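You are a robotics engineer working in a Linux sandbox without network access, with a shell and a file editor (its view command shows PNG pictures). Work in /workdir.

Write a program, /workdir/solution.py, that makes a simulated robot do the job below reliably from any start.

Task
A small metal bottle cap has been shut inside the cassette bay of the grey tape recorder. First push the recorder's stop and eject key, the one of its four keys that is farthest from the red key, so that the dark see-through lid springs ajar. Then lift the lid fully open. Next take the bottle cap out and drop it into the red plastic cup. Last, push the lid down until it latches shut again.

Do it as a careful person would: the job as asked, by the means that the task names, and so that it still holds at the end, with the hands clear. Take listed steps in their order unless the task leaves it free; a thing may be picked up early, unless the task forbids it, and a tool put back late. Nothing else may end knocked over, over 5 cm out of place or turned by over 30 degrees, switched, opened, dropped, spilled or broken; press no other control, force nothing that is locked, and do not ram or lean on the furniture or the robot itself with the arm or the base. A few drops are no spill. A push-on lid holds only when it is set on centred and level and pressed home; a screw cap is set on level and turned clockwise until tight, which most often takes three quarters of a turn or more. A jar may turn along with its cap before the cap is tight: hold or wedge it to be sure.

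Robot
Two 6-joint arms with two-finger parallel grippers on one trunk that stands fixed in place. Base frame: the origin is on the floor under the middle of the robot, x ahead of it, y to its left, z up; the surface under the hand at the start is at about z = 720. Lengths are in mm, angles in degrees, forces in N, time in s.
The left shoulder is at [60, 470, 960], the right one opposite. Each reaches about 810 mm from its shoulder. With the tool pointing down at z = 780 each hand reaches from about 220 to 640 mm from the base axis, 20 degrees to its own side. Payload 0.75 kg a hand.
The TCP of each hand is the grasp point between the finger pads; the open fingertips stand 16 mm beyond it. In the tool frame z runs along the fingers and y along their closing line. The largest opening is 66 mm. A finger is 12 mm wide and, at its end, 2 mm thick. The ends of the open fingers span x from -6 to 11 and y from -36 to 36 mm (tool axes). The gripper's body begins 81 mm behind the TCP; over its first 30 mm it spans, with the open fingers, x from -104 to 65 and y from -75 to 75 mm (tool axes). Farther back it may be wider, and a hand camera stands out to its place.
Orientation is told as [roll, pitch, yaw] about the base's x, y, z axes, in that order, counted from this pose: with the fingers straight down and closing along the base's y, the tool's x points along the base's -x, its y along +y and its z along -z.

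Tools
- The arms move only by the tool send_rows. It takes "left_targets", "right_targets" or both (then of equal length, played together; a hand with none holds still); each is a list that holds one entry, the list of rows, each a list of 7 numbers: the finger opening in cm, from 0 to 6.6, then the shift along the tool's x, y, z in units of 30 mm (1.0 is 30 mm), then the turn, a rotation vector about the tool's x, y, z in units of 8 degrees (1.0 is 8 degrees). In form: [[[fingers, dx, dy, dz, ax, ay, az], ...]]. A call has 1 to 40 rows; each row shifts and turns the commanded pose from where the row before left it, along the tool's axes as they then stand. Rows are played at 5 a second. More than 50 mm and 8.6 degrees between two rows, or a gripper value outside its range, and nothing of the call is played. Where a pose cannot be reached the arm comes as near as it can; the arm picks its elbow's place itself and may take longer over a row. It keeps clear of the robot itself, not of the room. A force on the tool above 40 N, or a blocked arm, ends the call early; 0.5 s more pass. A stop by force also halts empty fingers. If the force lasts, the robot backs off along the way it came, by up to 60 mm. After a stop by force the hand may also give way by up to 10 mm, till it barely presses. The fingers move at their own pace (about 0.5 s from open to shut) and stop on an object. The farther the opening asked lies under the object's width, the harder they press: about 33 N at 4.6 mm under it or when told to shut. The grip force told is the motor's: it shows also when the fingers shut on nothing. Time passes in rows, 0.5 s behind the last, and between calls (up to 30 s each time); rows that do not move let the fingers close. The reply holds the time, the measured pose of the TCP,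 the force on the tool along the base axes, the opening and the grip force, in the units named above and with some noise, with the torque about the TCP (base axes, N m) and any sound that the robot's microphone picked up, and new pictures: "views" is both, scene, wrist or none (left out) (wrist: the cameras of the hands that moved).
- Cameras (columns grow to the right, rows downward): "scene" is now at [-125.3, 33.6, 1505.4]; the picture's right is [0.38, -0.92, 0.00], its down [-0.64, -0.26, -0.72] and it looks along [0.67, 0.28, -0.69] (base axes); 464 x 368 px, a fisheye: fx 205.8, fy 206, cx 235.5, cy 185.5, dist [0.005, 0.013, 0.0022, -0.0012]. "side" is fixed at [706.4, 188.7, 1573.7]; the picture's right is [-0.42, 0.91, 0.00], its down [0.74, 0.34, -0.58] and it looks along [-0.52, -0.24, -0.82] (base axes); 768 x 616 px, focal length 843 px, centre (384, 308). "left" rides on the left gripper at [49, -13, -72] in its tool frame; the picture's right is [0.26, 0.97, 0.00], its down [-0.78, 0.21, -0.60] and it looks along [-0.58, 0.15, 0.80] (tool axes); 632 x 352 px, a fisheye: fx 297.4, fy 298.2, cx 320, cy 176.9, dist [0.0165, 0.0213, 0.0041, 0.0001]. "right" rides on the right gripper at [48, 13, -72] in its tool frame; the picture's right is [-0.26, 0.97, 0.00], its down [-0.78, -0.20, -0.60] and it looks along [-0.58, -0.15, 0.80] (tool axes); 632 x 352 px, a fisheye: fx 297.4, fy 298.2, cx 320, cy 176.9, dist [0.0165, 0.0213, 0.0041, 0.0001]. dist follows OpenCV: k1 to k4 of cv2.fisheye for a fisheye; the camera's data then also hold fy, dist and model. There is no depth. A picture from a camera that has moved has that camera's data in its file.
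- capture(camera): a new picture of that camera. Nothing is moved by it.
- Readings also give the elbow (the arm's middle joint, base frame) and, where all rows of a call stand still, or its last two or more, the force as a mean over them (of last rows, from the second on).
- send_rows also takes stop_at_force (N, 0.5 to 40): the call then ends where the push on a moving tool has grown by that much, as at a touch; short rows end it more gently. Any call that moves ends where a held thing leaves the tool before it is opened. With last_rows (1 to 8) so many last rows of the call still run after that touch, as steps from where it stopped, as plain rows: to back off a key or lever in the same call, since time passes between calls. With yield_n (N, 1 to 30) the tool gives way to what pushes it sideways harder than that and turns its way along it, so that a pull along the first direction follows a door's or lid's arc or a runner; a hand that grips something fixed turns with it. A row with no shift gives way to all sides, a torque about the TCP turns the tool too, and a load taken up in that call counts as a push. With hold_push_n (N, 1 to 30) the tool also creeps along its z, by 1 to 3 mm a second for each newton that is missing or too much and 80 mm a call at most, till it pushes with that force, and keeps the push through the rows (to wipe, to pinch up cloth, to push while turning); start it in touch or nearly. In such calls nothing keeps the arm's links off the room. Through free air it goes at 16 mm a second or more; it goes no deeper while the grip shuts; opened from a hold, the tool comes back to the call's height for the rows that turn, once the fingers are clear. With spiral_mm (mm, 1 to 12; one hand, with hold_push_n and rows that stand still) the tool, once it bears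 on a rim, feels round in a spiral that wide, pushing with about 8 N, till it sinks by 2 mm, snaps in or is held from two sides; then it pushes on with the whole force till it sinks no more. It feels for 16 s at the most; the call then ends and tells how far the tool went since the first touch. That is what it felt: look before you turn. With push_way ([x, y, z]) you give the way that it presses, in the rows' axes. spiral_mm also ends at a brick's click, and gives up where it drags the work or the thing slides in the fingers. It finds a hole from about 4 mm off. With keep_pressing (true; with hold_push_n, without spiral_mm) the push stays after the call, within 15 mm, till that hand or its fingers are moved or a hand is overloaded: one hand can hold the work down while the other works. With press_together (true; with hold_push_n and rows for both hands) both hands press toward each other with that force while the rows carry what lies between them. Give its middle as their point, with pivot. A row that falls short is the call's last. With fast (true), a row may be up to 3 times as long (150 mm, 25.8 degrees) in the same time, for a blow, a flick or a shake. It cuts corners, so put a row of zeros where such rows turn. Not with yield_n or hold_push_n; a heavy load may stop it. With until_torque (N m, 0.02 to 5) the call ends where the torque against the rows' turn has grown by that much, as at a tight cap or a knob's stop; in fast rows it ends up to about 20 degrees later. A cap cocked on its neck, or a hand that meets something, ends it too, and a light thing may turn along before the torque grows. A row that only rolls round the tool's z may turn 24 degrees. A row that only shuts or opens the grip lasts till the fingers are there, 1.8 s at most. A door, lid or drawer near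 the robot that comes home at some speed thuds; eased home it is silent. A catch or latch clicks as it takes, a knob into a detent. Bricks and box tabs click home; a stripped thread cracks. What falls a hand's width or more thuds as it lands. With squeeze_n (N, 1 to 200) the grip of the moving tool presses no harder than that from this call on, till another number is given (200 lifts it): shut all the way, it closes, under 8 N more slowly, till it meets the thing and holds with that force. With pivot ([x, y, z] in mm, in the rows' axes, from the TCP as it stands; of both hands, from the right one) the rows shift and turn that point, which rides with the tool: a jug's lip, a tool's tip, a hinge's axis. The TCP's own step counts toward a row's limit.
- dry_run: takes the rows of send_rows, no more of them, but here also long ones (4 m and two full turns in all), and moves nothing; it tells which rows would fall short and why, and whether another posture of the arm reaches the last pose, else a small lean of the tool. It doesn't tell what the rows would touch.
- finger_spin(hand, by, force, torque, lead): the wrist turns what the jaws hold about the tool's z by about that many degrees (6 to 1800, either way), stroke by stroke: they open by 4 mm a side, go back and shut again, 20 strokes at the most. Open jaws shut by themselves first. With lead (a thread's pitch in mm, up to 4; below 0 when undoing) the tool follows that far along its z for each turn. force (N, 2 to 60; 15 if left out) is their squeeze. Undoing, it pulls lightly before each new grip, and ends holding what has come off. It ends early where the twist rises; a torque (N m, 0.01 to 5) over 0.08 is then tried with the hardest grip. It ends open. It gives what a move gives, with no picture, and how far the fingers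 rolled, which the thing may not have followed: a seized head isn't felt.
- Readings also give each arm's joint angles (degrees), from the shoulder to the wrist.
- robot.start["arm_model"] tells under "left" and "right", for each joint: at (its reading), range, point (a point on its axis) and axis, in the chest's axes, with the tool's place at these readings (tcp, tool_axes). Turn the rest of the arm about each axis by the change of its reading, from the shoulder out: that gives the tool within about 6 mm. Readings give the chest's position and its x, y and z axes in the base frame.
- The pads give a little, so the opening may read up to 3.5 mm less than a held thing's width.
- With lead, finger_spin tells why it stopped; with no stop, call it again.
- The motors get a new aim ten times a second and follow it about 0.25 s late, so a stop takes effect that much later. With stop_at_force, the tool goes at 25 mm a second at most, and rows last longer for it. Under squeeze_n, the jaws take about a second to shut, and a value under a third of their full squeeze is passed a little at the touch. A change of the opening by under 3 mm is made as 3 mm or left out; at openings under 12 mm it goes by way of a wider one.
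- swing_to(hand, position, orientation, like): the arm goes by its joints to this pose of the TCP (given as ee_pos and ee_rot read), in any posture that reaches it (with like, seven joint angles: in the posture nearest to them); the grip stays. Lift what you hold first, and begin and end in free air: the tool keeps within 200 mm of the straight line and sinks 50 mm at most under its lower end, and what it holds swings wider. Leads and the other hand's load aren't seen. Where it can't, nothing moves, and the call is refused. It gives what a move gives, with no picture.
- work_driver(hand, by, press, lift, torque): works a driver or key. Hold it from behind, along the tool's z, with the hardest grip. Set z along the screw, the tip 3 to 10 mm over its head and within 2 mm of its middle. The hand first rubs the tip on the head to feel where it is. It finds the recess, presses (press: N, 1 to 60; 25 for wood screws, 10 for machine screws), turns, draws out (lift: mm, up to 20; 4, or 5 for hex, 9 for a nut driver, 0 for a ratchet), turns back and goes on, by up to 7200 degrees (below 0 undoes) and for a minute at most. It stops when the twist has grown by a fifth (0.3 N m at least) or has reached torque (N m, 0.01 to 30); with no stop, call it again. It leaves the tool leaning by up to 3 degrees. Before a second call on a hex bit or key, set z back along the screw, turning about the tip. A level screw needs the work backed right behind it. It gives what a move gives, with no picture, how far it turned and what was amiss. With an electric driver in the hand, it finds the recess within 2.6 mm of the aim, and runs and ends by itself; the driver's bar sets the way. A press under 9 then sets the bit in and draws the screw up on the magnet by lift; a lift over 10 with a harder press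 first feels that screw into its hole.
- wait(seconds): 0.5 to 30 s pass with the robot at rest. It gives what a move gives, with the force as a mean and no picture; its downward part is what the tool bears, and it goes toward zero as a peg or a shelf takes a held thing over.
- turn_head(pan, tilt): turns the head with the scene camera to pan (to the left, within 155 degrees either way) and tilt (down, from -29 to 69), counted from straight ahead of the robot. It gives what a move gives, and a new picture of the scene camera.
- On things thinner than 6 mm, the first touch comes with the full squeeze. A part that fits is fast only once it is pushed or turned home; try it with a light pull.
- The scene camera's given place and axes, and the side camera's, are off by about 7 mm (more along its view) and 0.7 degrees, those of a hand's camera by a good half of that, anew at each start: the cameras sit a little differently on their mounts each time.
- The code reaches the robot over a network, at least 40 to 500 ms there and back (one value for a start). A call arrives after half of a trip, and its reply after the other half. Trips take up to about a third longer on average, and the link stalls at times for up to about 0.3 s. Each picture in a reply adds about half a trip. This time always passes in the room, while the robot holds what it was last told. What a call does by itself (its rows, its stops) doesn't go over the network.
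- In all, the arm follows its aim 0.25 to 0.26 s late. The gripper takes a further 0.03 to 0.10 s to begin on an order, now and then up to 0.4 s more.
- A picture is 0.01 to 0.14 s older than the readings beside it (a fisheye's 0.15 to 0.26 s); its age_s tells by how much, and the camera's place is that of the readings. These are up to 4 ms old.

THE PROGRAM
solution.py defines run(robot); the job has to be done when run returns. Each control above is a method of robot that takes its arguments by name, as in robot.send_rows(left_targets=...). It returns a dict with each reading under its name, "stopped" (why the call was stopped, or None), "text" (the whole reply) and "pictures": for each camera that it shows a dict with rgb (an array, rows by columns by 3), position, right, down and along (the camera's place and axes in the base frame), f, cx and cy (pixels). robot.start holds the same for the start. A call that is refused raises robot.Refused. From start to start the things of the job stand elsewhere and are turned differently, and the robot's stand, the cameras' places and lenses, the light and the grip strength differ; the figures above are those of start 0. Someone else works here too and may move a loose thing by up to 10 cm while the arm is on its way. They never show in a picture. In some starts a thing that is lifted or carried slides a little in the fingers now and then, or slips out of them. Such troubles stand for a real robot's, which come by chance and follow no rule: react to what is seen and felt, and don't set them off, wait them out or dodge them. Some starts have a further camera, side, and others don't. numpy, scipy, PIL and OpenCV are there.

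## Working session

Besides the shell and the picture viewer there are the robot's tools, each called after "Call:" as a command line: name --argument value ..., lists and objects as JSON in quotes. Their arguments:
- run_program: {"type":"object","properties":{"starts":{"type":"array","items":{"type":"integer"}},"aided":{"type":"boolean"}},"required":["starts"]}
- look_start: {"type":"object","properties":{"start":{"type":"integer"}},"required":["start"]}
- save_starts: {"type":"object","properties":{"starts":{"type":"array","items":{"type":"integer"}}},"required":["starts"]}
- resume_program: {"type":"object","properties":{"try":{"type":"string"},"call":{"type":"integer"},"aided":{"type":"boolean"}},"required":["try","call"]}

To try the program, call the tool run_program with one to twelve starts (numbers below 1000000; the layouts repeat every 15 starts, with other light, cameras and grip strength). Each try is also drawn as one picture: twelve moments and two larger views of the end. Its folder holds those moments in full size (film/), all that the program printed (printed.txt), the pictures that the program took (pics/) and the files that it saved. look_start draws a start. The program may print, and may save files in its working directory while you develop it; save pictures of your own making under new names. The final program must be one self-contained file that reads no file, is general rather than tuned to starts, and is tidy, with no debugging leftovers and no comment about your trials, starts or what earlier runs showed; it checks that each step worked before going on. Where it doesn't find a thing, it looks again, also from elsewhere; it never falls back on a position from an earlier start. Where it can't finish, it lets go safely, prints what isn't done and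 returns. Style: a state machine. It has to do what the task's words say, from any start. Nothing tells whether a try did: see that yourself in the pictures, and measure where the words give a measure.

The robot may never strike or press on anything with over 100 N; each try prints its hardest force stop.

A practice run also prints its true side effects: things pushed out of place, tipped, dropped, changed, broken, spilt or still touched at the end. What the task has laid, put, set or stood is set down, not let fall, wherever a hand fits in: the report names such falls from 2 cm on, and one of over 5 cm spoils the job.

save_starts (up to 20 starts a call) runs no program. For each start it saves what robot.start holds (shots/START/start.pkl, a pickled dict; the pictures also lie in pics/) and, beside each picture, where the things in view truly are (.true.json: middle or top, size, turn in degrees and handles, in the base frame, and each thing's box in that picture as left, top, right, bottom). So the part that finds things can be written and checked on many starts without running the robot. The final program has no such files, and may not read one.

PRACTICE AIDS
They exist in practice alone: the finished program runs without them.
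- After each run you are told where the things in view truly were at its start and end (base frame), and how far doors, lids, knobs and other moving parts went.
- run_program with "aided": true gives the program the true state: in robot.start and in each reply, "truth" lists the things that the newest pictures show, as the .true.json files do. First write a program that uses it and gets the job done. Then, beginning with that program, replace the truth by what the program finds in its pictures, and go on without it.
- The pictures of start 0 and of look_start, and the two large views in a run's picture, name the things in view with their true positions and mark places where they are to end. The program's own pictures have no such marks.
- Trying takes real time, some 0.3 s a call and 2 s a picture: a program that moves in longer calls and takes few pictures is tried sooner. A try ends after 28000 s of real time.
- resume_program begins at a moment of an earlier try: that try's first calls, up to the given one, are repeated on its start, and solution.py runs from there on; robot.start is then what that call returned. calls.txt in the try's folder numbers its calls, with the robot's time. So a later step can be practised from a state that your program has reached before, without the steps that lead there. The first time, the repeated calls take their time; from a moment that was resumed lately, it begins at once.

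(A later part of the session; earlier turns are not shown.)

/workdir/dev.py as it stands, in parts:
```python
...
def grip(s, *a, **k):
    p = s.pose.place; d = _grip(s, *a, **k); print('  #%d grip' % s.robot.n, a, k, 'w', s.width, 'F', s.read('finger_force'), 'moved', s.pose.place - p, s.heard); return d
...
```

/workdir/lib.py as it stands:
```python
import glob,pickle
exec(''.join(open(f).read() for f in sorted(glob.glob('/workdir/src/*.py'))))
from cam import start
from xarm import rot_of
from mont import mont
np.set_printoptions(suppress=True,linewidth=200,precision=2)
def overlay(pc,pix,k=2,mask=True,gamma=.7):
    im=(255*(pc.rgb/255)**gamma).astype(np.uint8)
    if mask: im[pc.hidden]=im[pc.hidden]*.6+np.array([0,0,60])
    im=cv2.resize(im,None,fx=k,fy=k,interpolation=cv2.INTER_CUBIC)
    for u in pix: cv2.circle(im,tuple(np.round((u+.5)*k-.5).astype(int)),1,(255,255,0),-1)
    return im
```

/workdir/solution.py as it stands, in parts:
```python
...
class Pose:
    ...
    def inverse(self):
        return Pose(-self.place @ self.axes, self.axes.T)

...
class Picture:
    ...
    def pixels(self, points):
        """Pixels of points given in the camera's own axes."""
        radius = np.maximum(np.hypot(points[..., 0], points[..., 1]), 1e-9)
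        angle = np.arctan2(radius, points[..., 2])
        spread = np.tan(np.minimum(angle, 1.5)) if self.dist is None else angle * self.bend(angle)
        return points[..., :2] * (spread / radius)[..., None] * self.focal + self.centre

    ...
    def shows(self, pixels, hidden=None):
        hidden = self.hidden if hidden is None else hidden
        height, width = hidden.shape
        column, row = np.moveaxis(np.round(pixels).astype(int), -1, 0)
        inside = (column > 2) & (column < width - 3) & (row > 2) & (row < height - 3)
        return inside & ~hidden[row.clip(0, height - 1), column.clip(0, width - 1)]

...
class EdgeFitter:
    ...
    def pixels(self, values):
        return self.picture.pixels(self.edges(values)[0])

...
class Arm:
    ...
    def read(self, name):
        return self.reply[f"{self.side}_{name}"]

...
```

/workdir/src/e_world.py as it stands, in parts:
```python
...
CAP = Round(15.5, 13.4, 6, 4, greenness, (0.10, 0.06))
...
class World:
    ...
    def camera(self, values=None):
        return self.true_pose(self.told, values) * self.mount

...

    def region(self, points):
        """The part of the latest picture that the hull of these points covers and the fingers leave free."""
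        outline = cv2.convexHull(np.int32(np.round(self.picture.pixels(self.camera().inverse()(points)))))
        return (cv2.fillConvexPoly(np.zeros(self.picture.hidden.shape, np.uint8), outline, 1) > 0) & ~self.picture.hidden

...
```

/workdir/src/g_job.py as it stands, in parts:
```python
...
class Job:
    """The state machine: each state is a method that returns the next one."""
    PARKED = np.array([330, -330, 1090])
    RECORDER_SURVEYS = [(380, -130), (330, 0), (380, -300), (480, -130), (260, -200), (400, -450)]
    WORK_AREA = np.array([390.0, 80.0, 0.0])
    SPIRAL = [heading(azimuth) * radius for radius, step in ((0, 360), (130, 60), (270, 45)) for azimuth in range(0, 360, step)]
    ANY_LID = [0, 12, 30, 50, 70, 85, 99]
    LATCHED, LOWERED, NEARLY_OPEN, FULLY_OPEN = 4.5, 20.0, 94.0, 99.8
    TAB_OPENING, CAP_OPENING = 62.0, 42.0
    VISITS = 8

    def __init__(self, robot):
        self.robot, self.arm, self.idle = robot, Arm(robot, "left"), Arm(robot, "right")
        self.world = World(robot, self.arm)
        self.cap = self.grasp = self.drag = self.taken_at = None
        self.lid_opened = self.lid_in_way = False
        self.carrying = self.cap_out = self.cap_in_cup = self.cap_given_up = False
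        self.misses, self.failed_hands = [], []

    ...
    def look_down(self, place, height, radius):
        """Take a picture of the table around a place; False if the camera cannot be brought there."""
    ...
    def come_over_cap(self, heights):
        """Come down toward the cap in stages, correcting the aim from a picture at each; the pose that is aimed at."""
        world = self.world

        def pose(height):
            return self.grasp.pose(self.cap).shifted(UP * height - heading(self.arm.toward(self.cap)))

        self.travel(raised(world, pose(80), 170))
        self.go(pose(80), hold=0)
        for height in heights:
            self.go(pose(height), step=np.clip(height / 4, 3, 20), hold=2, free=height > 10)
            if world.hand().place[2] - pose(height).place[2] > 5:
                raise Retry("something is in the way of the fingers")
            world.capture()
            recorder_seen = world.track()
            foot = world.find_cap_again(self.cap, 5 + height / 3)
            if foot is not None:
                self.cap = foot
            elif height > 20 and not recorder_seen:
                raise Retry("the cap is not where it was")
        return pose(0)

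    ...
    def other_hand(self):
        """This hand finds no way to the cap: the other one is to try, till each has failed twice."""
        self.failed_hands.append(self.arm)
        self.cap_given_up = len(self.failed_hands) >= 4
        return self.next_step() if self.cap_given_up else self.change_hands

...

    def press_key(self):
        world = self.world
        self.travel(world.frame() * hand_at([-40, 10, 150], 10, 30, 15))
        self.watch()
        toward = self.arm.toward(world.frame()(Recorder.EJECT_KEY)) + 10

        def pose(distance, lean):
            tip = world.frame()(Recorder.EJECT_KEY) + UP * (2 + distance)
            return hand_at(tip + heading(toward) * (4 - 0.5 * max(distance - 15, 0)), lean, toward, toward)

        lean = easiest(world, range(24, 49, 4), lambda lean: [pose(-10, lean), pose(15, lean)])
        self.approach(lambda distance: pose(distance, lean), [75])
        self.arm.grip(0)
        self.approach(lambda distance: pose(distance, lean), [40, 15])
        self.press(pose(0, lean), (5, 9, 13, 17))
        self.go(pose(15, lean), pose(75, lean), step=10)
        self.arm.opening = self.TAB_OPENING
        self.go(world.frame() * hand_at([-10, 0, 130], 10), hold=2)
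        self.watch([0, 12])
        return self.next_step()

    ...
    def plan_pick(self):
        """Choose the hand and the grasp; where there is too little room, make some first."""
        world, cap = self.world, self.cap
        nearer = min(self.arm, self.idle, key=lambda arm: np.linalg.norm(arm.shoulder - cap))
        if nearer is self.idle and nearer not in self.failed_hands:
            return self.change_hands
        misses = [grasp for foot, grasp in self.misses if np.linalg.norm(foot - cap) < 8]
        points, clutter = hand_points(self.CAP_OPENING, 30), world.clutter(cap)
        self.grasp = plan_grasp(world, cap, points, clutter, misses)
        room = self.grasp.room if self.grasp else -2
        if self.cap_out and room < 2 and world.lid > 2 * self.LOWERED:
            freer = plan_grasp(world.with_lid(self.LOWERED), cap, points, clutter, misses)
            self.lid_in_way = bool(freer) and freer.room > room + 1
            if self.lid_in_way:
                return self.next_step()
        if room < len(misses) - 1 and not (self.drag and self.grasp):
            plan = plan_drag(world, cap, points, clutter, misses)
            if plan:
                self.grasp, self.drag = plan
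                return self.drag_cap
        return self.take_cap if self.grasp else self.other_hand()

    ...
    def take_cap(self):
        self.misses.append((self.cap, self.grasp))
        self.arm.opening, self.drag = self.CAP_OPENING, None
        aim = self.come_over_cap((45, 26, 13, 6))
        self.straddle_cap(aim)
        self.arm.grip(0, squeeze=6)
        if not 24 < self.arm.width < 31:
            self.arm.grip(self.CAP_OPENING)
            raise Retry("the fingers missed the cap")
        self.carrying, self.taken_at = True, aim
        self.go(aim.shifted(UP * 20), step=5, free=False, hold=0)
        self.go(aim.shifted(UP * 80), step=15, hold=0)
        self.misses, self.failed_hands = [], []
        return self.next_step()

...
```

```bash
cd /workdir && cat src/f_plan.py dev.py exp3.py ev.sh show.py from.sh
```

```text
# ---------------------------------------------------------------- room for the hand

def box_gap(points, low, high):
    """Least distance from the points to a box; below zero when one is inside."""
    beyond = np.maximum(np.subtract(low, points), np.subtract(points, high))
    return (np.linalg.norm(np.maximum(beyond, 0), axis=1) + np.minimum(beyond.max(1), 0)).min(initial=np.inf)


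def cone_gap(points, foot, foot_radius, top_radius, height):
    up = points[:, 2] - foot[2]
    out = np.linalg.norm((points - foot)[:, :2], axis=1) - np.interp(up, (0, height), (foot_radius, top_radius))
    return box_gap(np.c_[out, up], (-2 * top_radius, -height), (0, height))


def hand_points(*openings):
    """Points on the edges of the fingers at these openings, and on the gripper's body, in the tool's axes."""
    lines = [line for opening, part, side in itertools.product(openings, Fingers.PARTS, (-1, 1))
             for line in itertools.combinations(Fingers.opened(part, opening, side), 2)]
    body = [line for box in Fingers.BODY for line in box_lines(*box)]
    points = np.vstack([*map(Fingers.tips, openings), line_points(lines, 2.5)[0], line_points(body, 6)[0]])
    cells = np.round(points / np.where(points[:, 2:] > -12, 1.5, 5))
    return points[np.unique(np.c_[cells, points[:, 2] > -12], axis=0, return_index=True)[1]]


def tall_gap(world, points):
    """Least distance from the points to the things that stand up: the lid, the cup and the bottle."""
    on_lid = (world.frame() * Recorder.lid_pose(world.lid)).inverse()(points)
    cones = [(world.cup, CUP.foot_radius + 3, CUP.top_radius + 3, CUP.height),
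             (world.bottle, BOTTLE_RADIUS + 5, BOTTLE_RADIUS + 5, BOTTLE_HEIGHT)]
    return min([box_gap(on_lid, *box) for box in (Recorder.PLATE, Recorder.TAB)]
               + [cone_gap(points, *cone) for cone in cones if cone[0] is not None])


def air_gap(world, points):
    """Least distance from the points to the tall things and to the height that the low ones stay under."""
    return min(tall_gap(world, points), points[:, 2].min() - world.table - 65)


def case_gap(world, points):
    """Least distance from the points to the recorder's case and bay; the keys get a wider berth."""
    points = world.frame().inverse()(points)
    points = points[points[:, 2] < 25]
    return min([box_gap(points, *box) - 4 for box in Recorder.KEYS] + [box_gap(points, *box) for box in Recorder.SOLIDS])


# ---------------------------------------------------------------- planning

def easiest(world, choices, poses):
    """The first choice that stretches the arm in none of its poses, else the one that stretches it least."""
    elbows = [min(world.arm.elbow(*map(world.told_pose, poses(choice))), Arm.EASY_ELBOW) for choice in choices]
    if max(elbows) == 0:
        raise OutOfReach
    return choices[int(np.argmax(elbows))]


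def best_reachable(world, plans, shifts=()):
    """Of (merit, pose, plan) the best plan that the arm reaches, also when shifted, and without stretching; or None."""
    best, choice = -np.inf, None
    for merit, pose, plan in sorted(plans, key=lambda item: -item[0]):
        if merit <= best:
            break
        pose = world.told_pose(pose)
        elbow = world.arm.elbow(pose, *map(pose.shifted, shifts))
        merit -= 0.15 * max(Arm.EASY_ELBOW - elbow, 0)
        if elbow > 28 and merit > best:
            best, choice = merit, plan
    return choice


def raised(world, pose, height):
    """The pose at least this high above the table, drawn in as far as the arm's reach asks."""
    lift, inward = world.table + height - pose.place[2], -heading(world.arm.toward(pose.place))
    if lift <= 0:
        return pose
    return easiest(world, [pose.shifted(UP * lift + inward * pull) for pull in range(0, 180, 15)], lambda pose: [pose])


def plan_route(world, goal):
    """Joint angles that lead to the goal by the lowest way that keeps clear of the things on the table."""
    arm, start, points, routes = world.arm, world.hand(), hand_points(66), []
    enough = min(18, air_gap(world, start(points)) - 3, air_gap(world, goal(points)) - 3)
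    for height in (0, 170, 210, 250, 300):
        poses = [raised(world, start, height), raised(world, goal, height), goal]
        path = arm.joint_path(*(world.told_pose(pose) for pose in poses if pose is not start))
        routes.append((min(air_gap(world, world.true_pose(arm.forward(angles)[0])(points)) for angles in path), path))
        if routes[-1][0] > enough:
            break
    return max(routes, key=lambda route: route[0])[1]


def postures(world, tip, veers=(0,)):
    """Poses with the fingertips at a place, leaning about away from the shoulder, and the effort that each takes."""
    toward, now = world.arm.toward(tip), world.hand()
    spin = (azimuth_of(now.axes[:, 1]) - world.arm.toward(now.place) + 90) % 360 - 180
    for lean, veer, turned in itertools.product(range(10, 66, 5), veers, [*range(-160, -59, 20), *range(60, 161, 20)]):
        effort = 0.02 * (abs(lean - 30) + abs(veer)) + 0.01 * abs(turned - spin)
        yield hand_at(tip, lean, toward + veer, toward + turned), effort


def plan_view(world, place, height, radius):
    """A pose with the camera above a place, or as near to that as the arm comes, that shows the area around it."""
    area = place + np.vstack([circle(radius * share, 0, 12) for share in (0.2, 0.6, 1)])
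    share, inward, plans = world.sight(), -heading(world.arm.toward(place)), []
    for (pose, effort), pull in itertools.product(postures(world, place), (0, 0.1, 0.2, 0.35, 0.5, 0.8)):
        pose = pose.shifted(place + (UP + inward * pull) * height - (pose * world.mount).place)
        plans.append((10 * share(pose, area) - 8 * pull - effort, pose, pose))
    points = hand_points(66)
    plans = sorted(plans, key=lambda item: -item[0])[:600]
    return best_reachable(world, [plan for plan in plans if air_gap(world, plan[1](points)) > 15])


def plan_release(world):
    """A pose with the fingertips just over the cup, room around the hand and the cup's rim in view."""
    rim, share, points, plans = world.cup + circle(CUP.top_radius, CUP.height), world.sight(), hand_points(50), []
    for pose, effort in postures(world, world.cup + UP * (CUP.height + 15), range(-90, 91, 30)):
        room = air_gap(world, pose(points[points[:, 2] < -20]))
        seen = min(share(pose.shifted(UP * lift), rim) for lift in (20, 55))
        if room > 6:
            plans.append((min(room, 22) / 2 + 10 * min(seen, 0.7) - effort, pose, pose))
    return best_reachable(world, plans, [UP * 55])


@dataclass
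class Grasp:
    """A way to set the fingers down at the cap, and the room that it leaves around the hand."""
    lean: float
    yaw: float
    room: float = 0.0

    def pose(self, foot):
        """The lower corners of the fingers on the level of the foot and near its middle."""
        ahead, up = np.clip(self.lean / 6, -3, 3), 4.8 * abs(np.sin(np.radians(self.lean)))
        return hand_at(foot + heading(self.yaw) * ahead + UP * up, self.lean, self.yaw, self.yaw)

    def likeness(self, other):
        return np.exp(-(np.hypot(self.lean - other.lean, self.yaw - other.yaw) / 25) ** 2)


def plan_grasp(world, foot, points, clutter, misses=(), step=5, way=()):
    """The grasp with the most room around these points of the hand, above the foot and along a way, or None.

    Grasps like those that have missed count for less.
    """
    plans, shifts = [], [UP * lift for lift in (0, 20, 45, 80)] + list(way)
    best_lean, lean_cost = (25, 0.04) if world.in_bay(foot) else (10, 0.15)
    for lean, yaw in itertools.product(range(-35, 41, step), range(-180, 180, step)):
        grasp = Grasp(lean, yaw, room=6)
        pose = grasp.pose(foot)
        for hand in (pose(points) + shift for shift in shifts):
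            grasp.room = min(grasp.room, tall_gap(world, hand) / 2 - 2, case_gap(world, hand[hand[:, 2] > foot[2] + 3]))
            if grasp.room < -1:
                break
        else:
            grasp.room = min(grasp.room, max(clutter(pose(points)) / 2, -0.9))
            trust = np.prod([1 - 0.3 * grasp.likeness(miss) for miss in misses])
            plans.append(((grasp.room + 2) * trust - lean_cost * abs(lean - best_lean), pose, grasp))
    return best_reachable(world, plans, [UP * 80, *way])


def free_ways(world, foot, clutter, cell=3, cells=22):
    """The shortest ways along which the cap can slide, by the grid cell that each ends in, the nearest first."""
    disc = foot + np.vstack([circle(radius, CAP.height, 36) for radius in np.arange(CAP.top_radius, 0, -2)])

    def gap(shift):
        return min(case_gap(world, disc + shift), tall_gap(world, disc + shift), clutter(disc + shift), 0)

    ways, ends, least = {(0, 0): []}, [(0, 0)], max(gap(0) - 0.1, -1.5)
    for x, y in ends:
        for end in itertools.product((x, x - 1, x + 1), (y, y - 1, y + 1)):
            shift = np.array([*end, 0]) * cell
            if (end not in ways and len(ways[x, y]) < cells and gap(shift) > least
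                    and world.support(foot + shift) == world.support(foot)):
                ways[end] = ways[x, y] + [shift]
                ends.append(end)
    return ways


def plan_drag(world, foot, points, clutter, misses):
    """A way to press on the cap, and shifts that lead it to where it can be grasped with room to spare; or None."""
    best, choice, shut = -2.0, None, hand_points(0)
    for (x, y), way in free_ways(world, foot, clutter).items():
        cost = 0.1 * len(way)
        if len(way) < 3 or x % 3 or y % 3 or 2.5 - cost < best:
            continue
        grasp = plan_grasp(world, foot + way[-1], points, clutter, step=15)
        if grasp and grasp.room > max(best + cost, 0.5):
            press = plan_grasp(world, foot + UP * 3, shut, clutter, misses, way=way[2::3])
            if press and min(grasp.room, press.room) - cost > best:
                best, choice = min(grasp.room, press.room) - cost, (press, way)
    return choice


# ================= development harness (not part of the final program)
import pickle, time, traceback
np.set_printoptions(suppress=True, linewidth=220, precision=1)
LOG = []; STATES = []
class Spy:
    def __init__(s, robot): s._r = robot; s.start = robot.start; s.Refused = robot.Refused; s.n = 0; s.last = robot.start
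    def __getattr__(s, name):
        f = getattr(s._r, name)
        def call(**k):
            r = f(**k); s.n += 1; LOG.append(dict(call=name, n=s.n, args=k, r=r)); s.last = r
            return r
        return call
def _truth(r):
    o = ''
    for t in r.get('truth') or []:
        if t['name'] == 'cassette lid': o += ' LID %s' % t.get('now')
        if t['name'] in ('bottle cap', 'plastic cup', 'tape recorder'): o += ' %s %s' % (t['name'][-3:], [int(v) for v in t['centre']])
    return o
_follow = Arm.follow
def follow(s, path, free=True, hold=1):
    d = _follow(s, path, free, hold); aim = s.forward(path[-1])[0]
    print('  #%d t%.0f %s move' % (s.robot.n, s.reply['t'], s.side[0]), aim.place, 'err', s.pose.place - aim.place, 'w', s.width, s.heard, s.reply['stopped'] or '', '' if d else 'SHORT')
    return d
Arm.follow = follow
_grip = Arm.grip
def grip(s, *a, **k):
    p = s.pose.place; d = _grip(s, *a, **k); print('  #%d grip' % s.robot.n, a, k, 'w', s.width, 'F', s.read('finger_force'), 'moved', s.pose.place - p, s.heard); return d
Arm.grip = grip
_capture = World.capture
def capture(s, *a, **k):
    _capture(s, *a, **k); LOG[-1]['world'] = dict(values=s.values.copy(), cov=s.covariance.copy(), mount=(s.mount.place, s.mount.axes), told=(s.told.place, s.told.axes), width=s.arm.width, side=s.arm.side, holding=s.arm.holding, cup=s.cup, bottle=s.bottle)
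    print('  #%d look' % s.robot.n, _truth(s.robot.last))
World.capture = capture
_adopt = World.adopt
def adopt(s, fit):
    ok = _adopt(s, fit); LOG[-1]['fit'] = dict(values=fit.values.copy(), ok=ok, q=fit.quality)
    print('     fit', ok, fit.values, 'n', fit.seen, 'q %.2f' % fit.quality); return ok
World.adopt = adopt
def _named(name):
    f = getattr(Job, name)
    def g(s, *a): print('==', name); STATES.append(name); return f(s, *a)
    g.__name__ = name; setattr(Job, name, g)
for _n in ('change_hands', 'find_recorder', 'find_cup', 'press_key', 'open_lid', 'take_cap', 'plan_pick', 'drag_cap', 'lower_lid', 'give_up', 'find_cap', 'check_cup', 'back_off', 'finish', 'drop_cap', 'close_lid'):
    if hasattr(Job, _n): _named(_n)
_run = run
def run(robot):
    LOG.append(dict(call='start', n=0, r=robot.start))
    try: _run(Spy(robot))
    except Exception: print(traceback.format_exc()[-900:])
    finally:
        pickle.dump(LOG, open('log.pkl', 'wb'))
        print(' ' * 2500); print(' '.join(STATES))
_pg = plan_grasp
def plan_grasp(world, foot, *a, **k):
    t = time.time(); r = _pg(world, foot, *a, **k)
    if not k: print('  plan_grasp', world.arm.side[0], world.frame().inverse()(foot), 'lid %.0f' % world.lid, r and (r.lean, r.yaw, round(float(r.room), 1)), '%.1fs' % (time.time() - t))
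    return r
_pd = plan_drag
def plan_drag(*a):
    t = time.time(); r = _pd(*a); print('  plan_grasp drag', r and (r[0], len(r[1]), r[1][-1]), '%.1fs' % (time.time() - t)); return r
def _desc(world, p):
    if p is None: return 'None'
    return 'lean %.0f turned %.0f' % (np.degrees(np.arccos(-p.axes[2, 2])), (azimuth_of(p.axes[:, 1]) - world.arm.toward(p.place) + 90) % 360 - 180)
_pr = plan_release
def plan_release(world, *a):
    t = time.time(); r = _pr(world, *a); print('  plan_release', world.cup, world.bottle, _desc(world, r), '%.1fs' % (time.time() - t)); return r
_pv = plan_view
def plan_view(world, place, *a):
    t = time.time(); r = _pv(world, place, *a); print('  plan_view', place, a, _desc(world, r), 'eye', r and (r * world.mount).place - place, '%.1fs' % (time.time() - t)); return r
_cf = World.cup_evenness
def cup_filling(s):
    r = _cf(s); print('  cup evenness %.2f' % r, s.cup); return r
World.cup_evenness = cup_filling
_fc = World.find_caps
def find_caps(s):
    r = _fc(s); print('  caps', *[s.frame().inverse()(f) for f in r]); return r
World.find_caps = find_caps

_fr = World.find_round
def find_round(s, thing, level, spread, near=None):
    r = _fr(s, thing, level, spread, near)
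    if spread == 1: print('  touch level %.1f' % (level - s.support(near)), 'foot', [s.frame().inverse()(f) for f in r[:1]], 'hand', s.frame().inverse()(s.hand()([0, 0, 16])))
    return r
World.find_round = find_round

# ---- experiment: forced drops on the way to the cup
DROPS = [NDROPS]; Job.VISITS = 14
_drop = Job.drop_cap
def drop_cap(self):
    if DROPS[0] <= 0: return _drop(self)
    DROPS[0] -= 1; world, arm = self.world, self.arm
    rng = np.random.default_rng(int(arm.robot.start['right_ee_pos'][0] * 10) + DROPS[0])
    path = plan_route(world, plan_release(world).shifted(UP * 55)); k = int(rng.uniform(0.1, 0.95) * len(path))
    rows = []
    for i, angles in enumerate(path[:k + 3]):
        for part in arm.command.way_to(arm.forward(angles + arm.lead(angles))[0], 45, 8):
            step = arm.command.inverse() * part; arm.command = part
            rows.append([0 if i < k else 3.6] + [float(v) for v in (*step.place / 30, *turn_vector(step.axes) / 8)])
    for f in range(0, len(rows), 40): arm.reply = arm.robot.send_rows(**{arm.side + '_targets': [rows[f:f + 40]]})
    if arm.reply['stopped']: arm.command = arm.forward(arm.angles + arm.lead(arm.angles))[0]
    arm.grip(0); print('FORCED DROP at', world.frame().inverse()(world.hand().place), '%d/%d' % (k, len(path)))
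    self.check_move(True)
    return self.drop_cap
drop_cap.__name__ = 'drop_cap'; Job.drop_cap = drop_cap
# usage: ev.sh runprefix : the events of each try
for d in runs/$1*; do echo "### $d"; python3 - $d <<'P'
import sys,re
L=open(sys.argv[1]+'/printed.txt').read().split('\n'); cap=''; shown=''; n=''
for l in L:
    m=re.search(r'#(\d+)',l); n=m.group(1) if m else n
    m=re.search(r'cap \[(.*?)\].*der \[(.*?)\]',l)
    if m:
        c,r=[list(map(int,g.split(','))) for g in m.groups()]; cap=str([c[0]-r[0],c[1]-r[1],c[2]-720])
    if re.search(r"plan_grasp|squeeze': 6|^\w+: |FORCED|== change|== give|== drag|== lower|Traceback|Error|one:|evenness|SHORT",l):
        l=re.sub(r"grip \(0,\) \{'squeeze': 6\}|moved.*|r move.*w |; the commanded.*|\d+\.\ds$",'',l.strip())
        print(' ',n,l[:120],('CAP '+cap if cap!=shown else '')); shown=cap
P
done
from lib import *
import sys
class Fake:
    def __init__(s,st): s.start=st
    def capture(s,camera): return s.r
def views(run):
    L=pickle.load(open(f'/workdir/runs/{run}/log.pkl','rb')); rb=Fake(L[0]['r']); Ws={}
    for e in L:
        if 'world' in e:
            w=e['world']; side=w['side']
            if side not in Ws: Ws[side]=World(rb,Arm(rb,side))
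            W=Ws[side]; W.values=w['values'].copy(); W.covariance=w['cov'].copy(); W.mount=Pose(*w['mount']); W.told=Pose(*w['told'])
            W.picture=Picture(e['r']['pictures'][side]); W.picture.hidden|=Fingers.mask(W.picture,W.mount,w['width'],w.get('holding',15<w['width']<36))
            W.cup=w.get('cup'); W.bottle=w.get('bottle')
            yield e,W
if __name__=='__main__':
    run=sys.argv[1]; sel=[int(x) for x in sys.argv[2].split(',')] if len(sys.argv)>2 and sys.argv[2]!='all' else None; k=float(sys.argv[3]) if len(sys.argv)>3 else 1; cols=int(sys.argv[4]) if len(sys.argv)>4 else 3
    ims=[];lab=[]
    for e,W in views(run):
        if sel and e['n'] not in sel: continue
        v=e['fit']['values'] if 'fit' in e else W.values
        ims.append(overlay(W.picture,W.fitter(v,W.covariance).outline(v)[1][::1 if k>1.2 else 2] if 'fit' in e else [],k,mask=False)); lab.append(str(e['n']))
    mont(ims,'/workdir/v/a.png',cols,labels=lab)
# usage: from.sh run state nlines
awk -v s="== $2" '$0==s{f=1} f' runs/$1/printed.txt | head -${3:-40} | cut -c1-230
```

```bash
cd /workdir && sh ev.sh 023_start14; ls runs/023_start14; grep -n "STOP\|stopped\|SHORT" runs/023_start14/printed.txt | cut -c1-260
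```

```text
### runs/023_start14
   == change_hands 
  39 plan_grasp r [ 18.4  -1.6 -18. ] lid 100 (30, 130, 0.6)  CAP [18, 0, 37]
  52 #52  w 29.3 F 6.5  
  56 FORCED DROP at [-136.7  227.8  161.8] 11/15 
  56 drop_cap: the cap has left the fingers 
  67 == change_hands CAP [-39, 329, 3]
  77 plan_grasp l [-37.7 330.9 -52. ] lid 100 (10, -180, 6.0)  
  81 #81 t245 l move [451.4 154.3 777.5] err [ 4.4 -4.3 47.8] w 42.0  stopped in row 4 (left hand): the force on the tool pas 
  81 take_cap: a move was stopped 
  90 plan_grasp l [-29.9 327.7 -52. ] lid 100 (30, -125, 5.6)  
  103 #103  w 29.9 F 7.3  
  107 FORCED DROP at [-135.   225.9  179.5] 9/13 
  107 drop_cap: the cap has left the fingers 
  116 cup evenness 0.57 [354.7  52.9 717.6] CAP [-91, 271, 3]
  118 cup evenness 0.64 [355.   54.3 717.6] 
  118 plan_grasp l [-89.6 281.  -52. ] lid 100 None  
  118 plan_grasp l [-89.6 281.  -52. ] lid 20 None  
  118 plan_grasp drag (Grasp(lean=-25, yaw=5, room=np.float64(-0.19062075346142393)), 9, array([27,  9,  0]))  
  118 == drag_cap 
  122 drag_cap: the cap is not where it was 
  134 cup evenness 0.67 [359.7  54.9 717.6] 
  136 cup evenness 0.64 [359.4  54.6 717.6] 
  142 plan_grasp l [-90.2 271.2 -52. ] lid 100 (30, -170, -0.5)  
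  142 plan_grasp l [-90.2 271.2 -52. ] lid 20 (30, -170, -0.5)  
  156 #156  w 29.9 F 7.3  
  160 FORCED DROP at [-100.9  282.   161.4] 1/11 
  160 drop_cap: the cap has left the fingers 
  167 plan_grasp l [-93.6 271.  -52. ] lid 100 None  CAP [-93, 273, 3]
  167 plan_grasp l [-93.6 271.  -52. ] lid 20 None  
  167 plan_grasp drag (Grasp(lean=-30, yaw=10, room=np.float64(0.877086764415111)), 6, array([18, 18,  0]))  
  167 == drag_cap 
  171 drag_cap: the cap is not where it was 
  179 plan_grasp l [-93.4 271.  -52. ] lid 100 (-35, 15, -1.0)  
  179 plan_grasp l [-93.4 271.  -52. ] lid 20 (-35, 15, -1.0)  
  192 #192  w 41.8 F 4.3  
  193 take_cap: the fingers missed the cap 
  201 plan_grasp l [-93.8 273.6 -52. ] lid 100 (-35, 15, -0.9)  CAP [-93, 275, 3]
  201 plan_grasp l [-93.8 273.6 -52. ] lid 20 (-35, 15, -0.9)  
  201 plan_grasp drag (Grasp(lean=-30, yaw=10, room=np.float64(1.0742770584155692)), 6, array([18,  9,  0]))  
  201 == drag_cap 
  205 drag_cap: the cap is not where it was 
  213 plan_grasp l [-94.  273.3 -52. ] lid 100 (-35, 15, -1.0)  
  213 plan_grasp l [-94.  273.3 -52. ] lid 20 (-35, 15, -1.0)  
  232 #232  w 40.0 F 4.5  
  233 take_cap: the fingers missed the cap 
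  241 plan_grasp l [-94.8 275.1 -52. ] lid 100 None  CAP [-94, 277, 3]
  241 plan_grasp l [-94.8 275.1 -52. ] lid 20 None  
  241 plan_grasp drag (Grasp(lean=-30, yaw=10, room=np.float64(0.4588673503510563)), 6, array([18,  9,  0]))  
  241 == drag_cap 
  245 drag_cap: the cap is not where it was 
  253 plan_grasp l [-94.6 275.3 -52. ] lid 100 None  
  253 plan_grasp l [-94.6 275.3 -52. ] lid 20 None  
  253 plan_grasp drag (Grasp(lean=-30, yaw=10, room=np.float64(0.5546648262061566)), 6, array([18,  9,  0]))  
  253 == drag_cap 
  257 drag_cap: the cap is not where it was 
  265 plan_grasp l [-94.2 275.5 -52. ] lid 100 (-35, 15, -0.9)  
  265 plan_grasp l [-94.2 275.5 -52. ] lid 20 (-35, 15, -0.9)  
  278 #278  w 40.9 F 4.6  
  279 take_cap: the fingers missed the cap 
  287 plan_grasp l [-94.6 277.1 -52. ] lid 100 (-35, 15, -0.8)  CAP [-94, 279, 3]
  287 plan_grasp l [-94.6 277.1 -52. ] lid 20 (-35, 15, -0.8)  
  287 plan_grasp drag (Grasp(lean=-30, yaw=10, room=np.float64(0.2664304159051518)), 6, array([18,  9,  0]))  
  287 == drag_cap 
  291 drag_cap: the cap is not where it was 
  294 == give_up 
  297 Not done: the cap is not in the cup and the lid is not latched. 
calls.txt
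film
film.png
log.pkl
pics
printed.txt
solution.py
132:  #81 t245 l move [451.4 154.3 777.5] err [ 4.4 -4.3 47.8] w 42.0  stopped in row 4 (left hand): the force on the tool passed its limit at 44 N (the readings are from after the stop); the commanded pose is now the measured one SHORT
133:take_cap: a move was stopped
```

```bash
cd /workdir && python3 show.py 023_start14 77,79,118,122,167,171,179,185,191 1 3; sed -n 118,140p runs/023_start14/printed.txt | cut -c1-250
```

```text
  #74 t209 l move [463.5 149.9 984.9] err [-2.4 -2.3 -3.3] w 66.1   
  #75 look  LID 100.0 cap [451, 149, 723] cup [352, 54, 770] der [490, -180, 746]
     fit True [ 498.9 -183.7  769.6    0.9  100.1    5.    -7.1    1.7    1.6   -2.3   -2.1] n 58 q 0.82
  caps [-37.6 329.7 -52. ]
  plan_view [456.1 145.4 717.6] (260, 70) lean 25 turned 162 eye [  0.   0. 260.] 1.1s
  #76 t214 l move [442.8 160.  895.1] err [-0.3 -1.   2.8] w 66.1   
  #77 look  LID 100.0 cap [451, 149, 723] cup [352, 54, 770] der [490, -180, 746]
     fit False [ 498.9 -183.7  769.6    0.9  100.1    5.    -7.1    1.7    1.6   -2.3   -2.1] n 0 q 0.00
  caps [-37.7 330.9 -52. ]
== plan_pick
  plan_grasp l [-37.7 330.9 -52. ] lid 100 (10, -180, 6.0) 12.9s
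== take_cap
  #79 t242 l move [451.4 154.3 885.9] err [ 1.8  0.7 -1.4] w 42.0   
  #80 t244 l move [451.4 154.3 812.5] err [ 2.2 -1.2 10.9] w 42.0   
  #81 t245 l move [451.4 154.3 777.5] err [ 4.4 -4.3 47.8] w 42.0  stopped in row 4 (left hand): the force on the tool passed its limit at 44 N (the readings are from after the stop); the commanded pose is now the measured one SHORT
take_cap: a move was stopped
== back_off
  #82 grip (42.0,) {} w 42.0 F 0.1 moved [0.  0.  0.1] 
  #83 t248 l move [455.8 150.  825.9] err [ 0.   0.1 -0.4] w 42.0   
  #84 t251 l move [444.2 159.6 975.9] err [2.4 0.7 7.9] w 42.0   
== find_cap
  plan_view [456.  146.6 717.6] (350, 130) lean 20 turned -158 eye [  0.   0. 350.] 0.6s
  #86 t255 l move [426.5 137.4 989.8] err [-2.1 -1.  -7.6] w 66.1   
```

View /workdir/v/a.png

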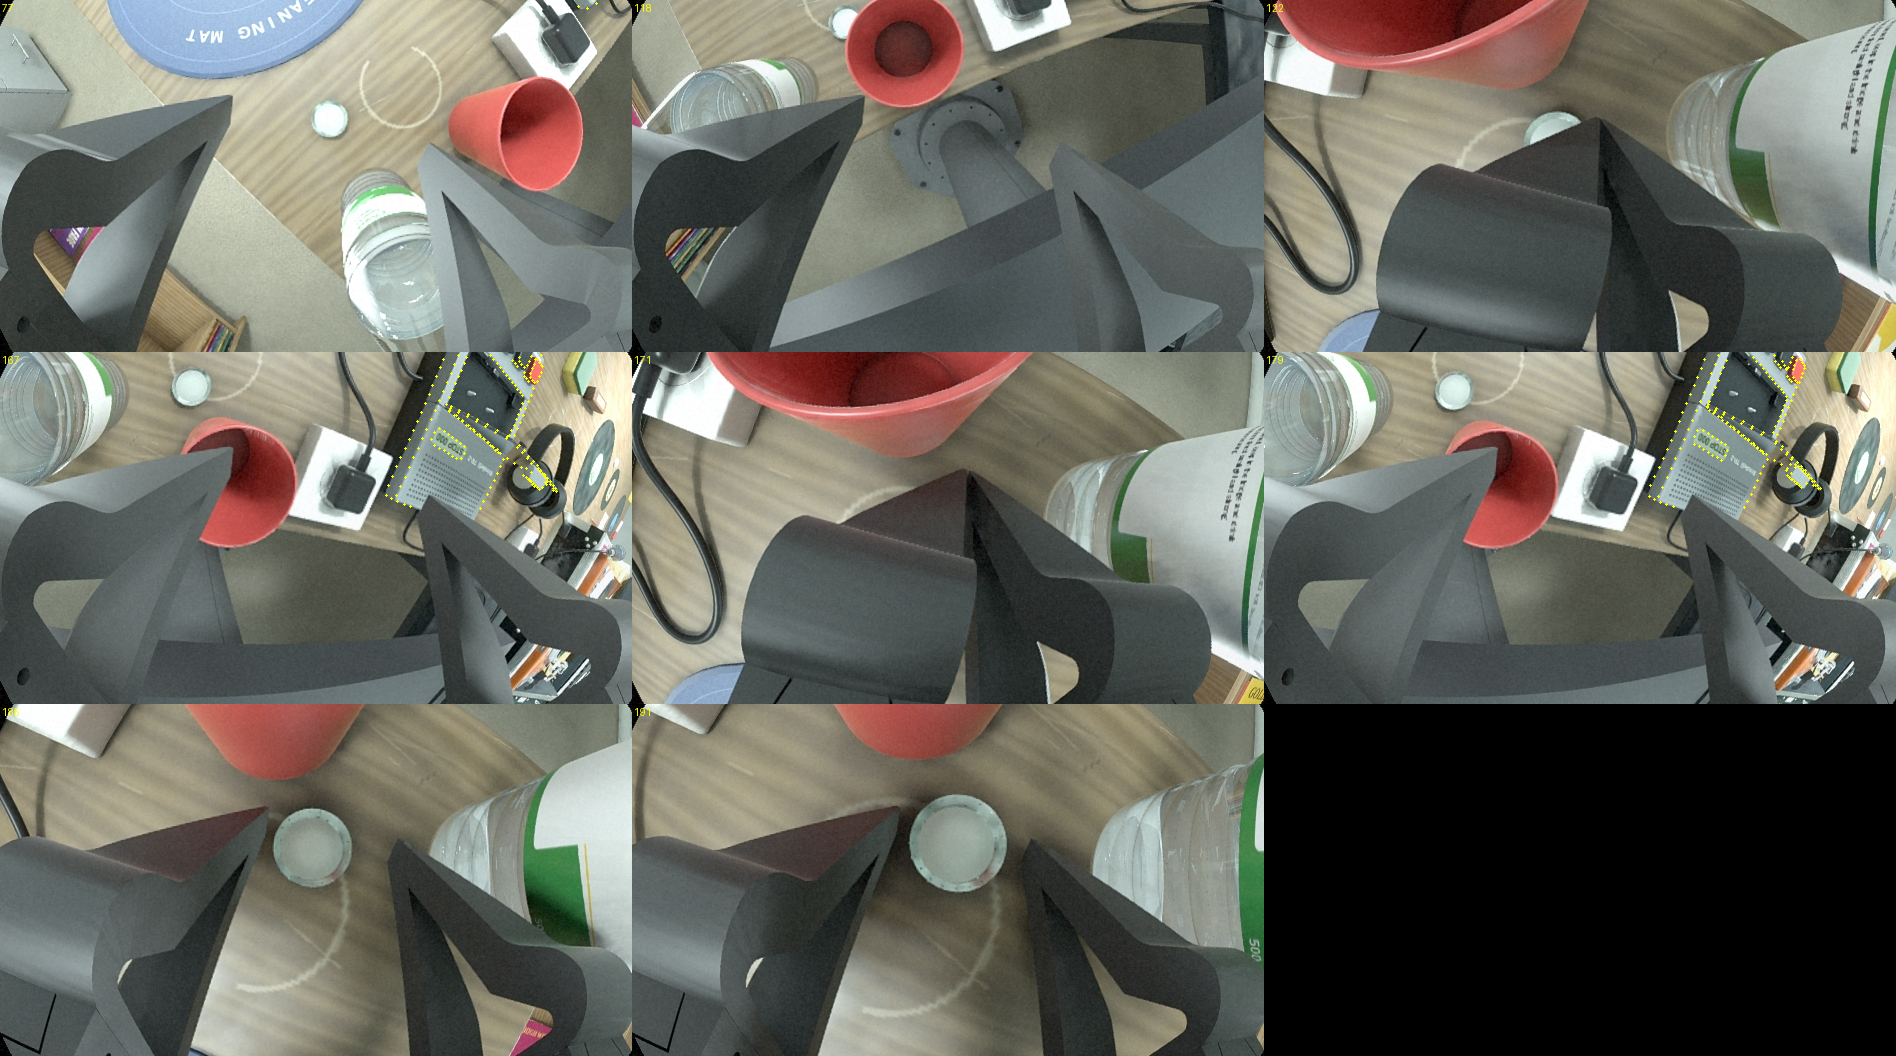

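```bash
cd /workdir && awk '/#179 /{f=1} f' runs/023_start14/printed.txt | head -42 | cut -c1-200; grep -n "plan_release" runs/023_start14/printed.txt | cut -c1-200; tail -30 runs/023_start14/calls.txt | cut -c1-200 | head -3
```

```text
  #179 look  LID 100.0 cap [397, 93, 723] cup [352, 54, 770] der [490, -180, 746]
     fit True [ 498.9 -183.5  769.6    1.1   99.9    7.5   -6.8   -1.9    1.3   -2.    -1.8] n 419 q 0.66
  caps [-93.4 271.  -52. ]
== plan_pick
  plan_grasp l [-93.4 271.  -52. ] lid 100 (-35, 15, -1.0) 5.3s
  plan_grasp l [-93.4 271.  -52. ] lid 20 (-35, 15, -1.0) 5.3s
== take_cap
  #180 t619 l move [387.9 105.9 889.6] err [ 1.4 -0.4 -0.9] w 42.6   
  #181 t620 l move [397.9  94.7 815.4] err [-0.2 -0.3 -0.2] w 42.6   
  #182 t622 l move [397.9  94.7 780.4] err [ 0.5 -1.2 -0. ] w 42.6   
  #183 look  LID 100.0 cap [397, 93, 723] cup [352, 54, 770] der [490, -180, 746]
     fit False [ 498.9 -183.5  769.6    1.1   99.9    7.5   -6.8   -1.9    1.3   -2.    -1.8] n 0 q 0.00
  #184 t626 l move [406.7  98.6 759.8] err [-0.   0.7  0.1] w 42.6   
  #185 look  LID 100.0 cap [397, 93, 723] cup [352, 54, 770] der [490, -180, 746]
     fit False [ 498.9 -183.5  769.6    1.1   99.9    7.5   -6.8   -1.9    1.3   -2.    -1.8] n 0 q 0.00
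  #186 t629 l move [406.5  97.6 746.4] err [2.2 0.1 0.9] w 42.6   
  #187 look  LID 100.0 cap [397, 93, 723] cup [352, 54, 770] der [490, -180, 746]
     fit False [ 498.9 -183.5  769.6    1.1   99.9    7.5   -6.8   -1.9    1.3   -2.    -1.8] n 0 q 0.00
  #188 t632 l move [406.3  97.1 738.6] err [ 0.6 -0.1 -0.2] w 42.6   
  #189 look  LID 100.0 cap [397, 93, 723] cup [352, 54, 770] der [490, -180, 746]
     fit False [ 498.9 -183.5  769.6    1.1   99.9    7.5   -6.8   -1.9    1.3   -2.    -1.8] n 0 q 0.00
  #190 t635 l move [406.4  97.1 731.3] err [ 0.6 -0.5  5.4] w 43.5   
  #191 look  LID 100.0 cap [397, 93, 723] cup [352, 54, 770] der [490, -180, 746]
  touch level 0.0 foot [] hand [-87.9 272.7 -48. ]
  #192 grip (0,) {'squeeze': 6} w 41.8 F 4.3 moved [-0.1  0.8 -0.2] 
  #193 grip (42.0,) {} w 41.8 F 0.0 moved [-0.2  0.2  0.1] 
take_cap: the fingers missed the cap
== back_off
  #194 grip (42.0,) {} w 41.8 F 0.1 moved [0. 0. 0.] 
  #195 t650 l move [406.7  97.6 829.6] err [-1.  -0.8  1.1] w 41.8   
  #196 t653 l move [375.  129.7 979.6] err [-0.4  0.9 -0.1] w 41.8   
== find_cap
  plan_view [408.7  88.  717.6] (350, 130) lean 40 turned 99 eye [  0.   0. 350.] 0.7s
  #198 t659 l move [ 448.1  100.6 1003.1] err [-1.1 -0.6 -2.6] w 65.8   
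  #199 look  LID 100.0 cap [397, 95, 723] cup [352, 54, 770] der [490, -180, 746]
     fit False [ 498.9 -183.5  769.6    1.1   99.9    7.5   -6.8   -1.9    1.3   -2.    -1.8] n 0 q 0.00
  caps [-87.5 275.5 -52. ]
  plan_view [405.9  90.2 717.6] (260, 70) lean 25 turned -118 eye [  0.   0. 260.] 0.4s
  #200 t670 l move [380.7  51.7 914. ] err [-0.9  2.1 -1.6] w 65.8   
  #201 look  LID 100.0 cap [397, 95, 723] cup [352, 54, 770] der [490, -180, 746]
     fit True [ 498.9 -183.5  769.6    1.1   99.9    7.7   -7.1   -1.6    1.3   -1.9   -1.8] n 424 q 0.65
  caps [-93.8 273.6 -52. ]
83:  plan_release [361.3  40.9 717.9] None lean 30 turned 78 1.0s
172:  plan_release [361.3  40.9 717.9] [377.5 160.8 717.6] lean 10 turned -100 1.2s
277:  plan_release [359.4  54.6 717.6] [374.2 175.2 717.6] lean 10 turned -100 1.0s
268 964.1 s send_rows
269 964.4 s capture
270 967.2 s send_rows
```

```bash
cd /workdir && python3 - <<'P'
import pickle
L=pickle.load(open('runs/023_start14/log.pkl','rb'))
for e in L:
    if 180<=e['n']<=194 or 78<=e['n']<=82 or 150<=e['n']<=157:
        r=e['r']
        print(e['n'],e['call'],r.get('left_ee_pos'),r.get('left_contact_force'),r.get('left_moment'),r.get('left_gripper_width'),r.get('left_finger_force'), r.get('left_elbow'))
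for e in L:
    if 'world' in e and e['world']['bottle'] is not None: print(e['n'], e['world']['bottle']); break
P
```

```text
78 send_rows [454.4, 152.6, 883.5] [-18.4, 12.2, -1.6] [-0.15, -0.35, 0.04] 42.0 0.1 [243.2, 336.9, 1165.9]
79 send_rows [453.2, 155.0, 884.5] [-21.0, 13.1, -2.1] [-0.28, -0.35, 0.08] 42.0 0.1 [257.1, 330.1, 1146.9]
80 send_rows [453.6, 153.1, 823.4] [13.4, -7.1, 20.3] [0.53, 2.1, -0.28] 42.0 0.0 [267.9, 323.0, 1130.0]
81 send_rows [455.8, 150.0, 825.3] [4.0, -3.4, 2.1] [-0.08, 0.06, 0.02] 42.0 0.0 [267.1, 324.0, 1131.9]
82 send_rows [455.8, 150.0, 825.4] [3.2, -2.4, 1.9] [-0.03, 0.17, 0.02] 42.0 0.1 [267.1, 324.0, 1131.9]
150 send_rows [400.2, 91.9, 750.2] [-20.8, 15.2, 6.5] [0.09, -0.05, -0.07] 42.6 0.1 [290.0, 287.9, 1048.0]
151 capture None None None None None None
152 send_rows [399.9, 92.1, 744.3] [-16.0, 14.7, 6.7] [0.12, 0.39, -0.14] 42.6 0.1 [290.0, 286.7, 1045.1]
153 capture None None None None None None
154 send_rows [400.2, 91.9, 740.8] [-23.3, 21.3, 11.8] [0.08, -0.32, 0.2] 43.5 3.1 [291.1, 287.1, 1041.9]
155 capture None None None None None None
156 send_rows [400.9, 92.3, 740.7] [-13.1, 12.6, 11.7] [0.44, 0.35, -0.18] 29.9 7.3 [291.1, 287.0, 1041.1]
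157 send_rows [399.9, 92.1, 759.3] [21.4, -17.1, -11.0] [-0.29, -0.37, 0.22] 29.9 7.3 [288.1, 289.0, 1054.0]
180 send_rows [389.3, 105.5, 888.7] [-14.5, 10.5, 0.7] [0.0, -0.3, 0.09] 42.6 0.1 [270.0, 315.0, 1120.1]
181 send_rows [397.7, 94.4, 815.2] [-20.9, 14.9, 4.8] [0.13, 0.43, -0.13] 42.6 0.1 [286.2, 301.1, 1076.1]
182 send_rows [398.4, 93.5, 780.4] [-17.9, 14.8, 5.5] [0.12, 0.41, -0.14] 42.6 0.1 [292.0, 295.8, 1057.9]
183 capture None None None None None None
184 send_rows [406.7, 99.3, 759.9] [-22.8, 15.6, 6.3] [-0.22, -0.31, 0.23] 42.6 0.1 [299.9, 297.0, 1038.0]
185 capture None None None None None None
186 send_rows [408.7, 97.7, 747.3] [-8.5, 7.3, 5.8] [0.21, 0.17, -0.2] 42.6 0.0 [301.1, 296.0, 1029.9]
187 capture None None None None None None
188 send_rows [406.9, 97.0, 738.4] [-2.4, 3.3, 5.1] [0.26, 0.35, -0.21] 42.6 0.1 [302.1, 294.0, 1025.1]
189 capture None None None None None None
190 send_rows [407.0, 96.6, 736.7] [-23.6, 20.6, 15.9] [0.07, -0.23, 0.21] 43.5 3.1 [301.8, 294.1, 1022.1]
191 capture None None None None None None
192 send_rows [406.9, 97.4, 736.5] [-16.8, 14.7, 15.3] [0.16, -0.17, 0.19] 41.8 4.3 [303.1, 294.0, 1021.2]
193 send_rows [406.7, 97.6, 736.6] [6.7, -4.7, -1.5] [0.04, 0.17, -0.05] 41.8 0.0 [303.1, 294.0, 1021.2]
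194 send_rows [406.7, 97.6, 736.6] [5.6, -3.4, -0.1] [0.07, 0.15, -0.12] 41.8 0.1 [303.1, 294.0, 1021.2]
90 [377.48256384 160.83459323 717.61665944]
```

```bash
cd /workdir && cp -r src src_v2 && python3 - <<'P'
import re
p='src/g_job.py'; s=open(p).read()
def rep(a,b):
    global s
    assert s.count(a)==1,(a,s.count(a)); s=s.replace(a,b)
rep("""            elif height > 20 and not recorder_seen:
""","""            elif height > 20 and not recorder_seen and world.in_view(self.cap + CAP.hull) > 0.7:
""")
rep("""        self.arm.grip(0, squeeze=6)
        if not 24 < self.arm.width < 31:
""","""        self.arm.grip(0, squeeze=6)
        if self.arm.width > 31:  # tips that bear on the ground need more force to slide
            self.arm.grip(0, squeeze=14)
            self.arm.grip(0, squeeze=6)
        if not 24 < self.arm.width < 31:
""")
rep("""        misses = [grasp for foot, grasp in self.misses if np.linalg.norm(foot - cap) < 8]
""","""        if self.cap_out and world.bottle is None and not self.bottle_sought:
            return self.find_bottle
        misses = [grasp for foot, grasp in self.misses if np.linalg.norm(foot - cap) < 8]
        if len(misses) >= self.MISSES:
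            return self.other_hand()
""")
rep("""        self.failed_hands.append(self.arm)
""","""        self.failed_hands.append(self.arm)
        self.misses = []
""")
rep("    VISITS = 8\n","    VISITS, MISSES = 14, 4\n")
rep("self.lid_opened = self.lid_in_way = False","self.lid_opened = self.lid_in_way = self.bottle_sought = False")
rep("""    def press_key(self):
""","""    def find_bottle(self):
        \"\"\"The bottle is tall enough to meet the wrist: see whether it stands near the cap.\"\"\"
        self.bottle_sought = True
        for offset in self.SPIRAL[:7]:
            if self.look_down(self.cap + offset, 430, 170) and self.world.bottle is not None:
                break
        return self.find_cap

    def press_key(self):
""")
open(p,'w').write(s)
p='src/e_world.py'; s=open(p).read()
rep("""    def region(self, points):
""","""    def in_view(self, points):
        \"\"\"The share of these points that the latest picture shows.\"\"\"
        return self.picture.shows(self.picture.pixels(self.camera().inverse()(points))).mean()

    def region(self, points):
""")
open(p,'w').write(s)
P
sed -i "s/'find_cup', 'press_key'/'find_cup', 'find_bottle', 'press_key'/" dev.py
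sed -i 's/== give|/== give|== find_bot|/' ev.sh
sed -i 's/Job.VISITS = 14/Job.VISITS = 20/' exp3.py
sh build.sh dev; sed 's/NDROPS/3/' exp3.py >> solution.py; python3 -m py_compile solution.py
```

```text
(no output)
```

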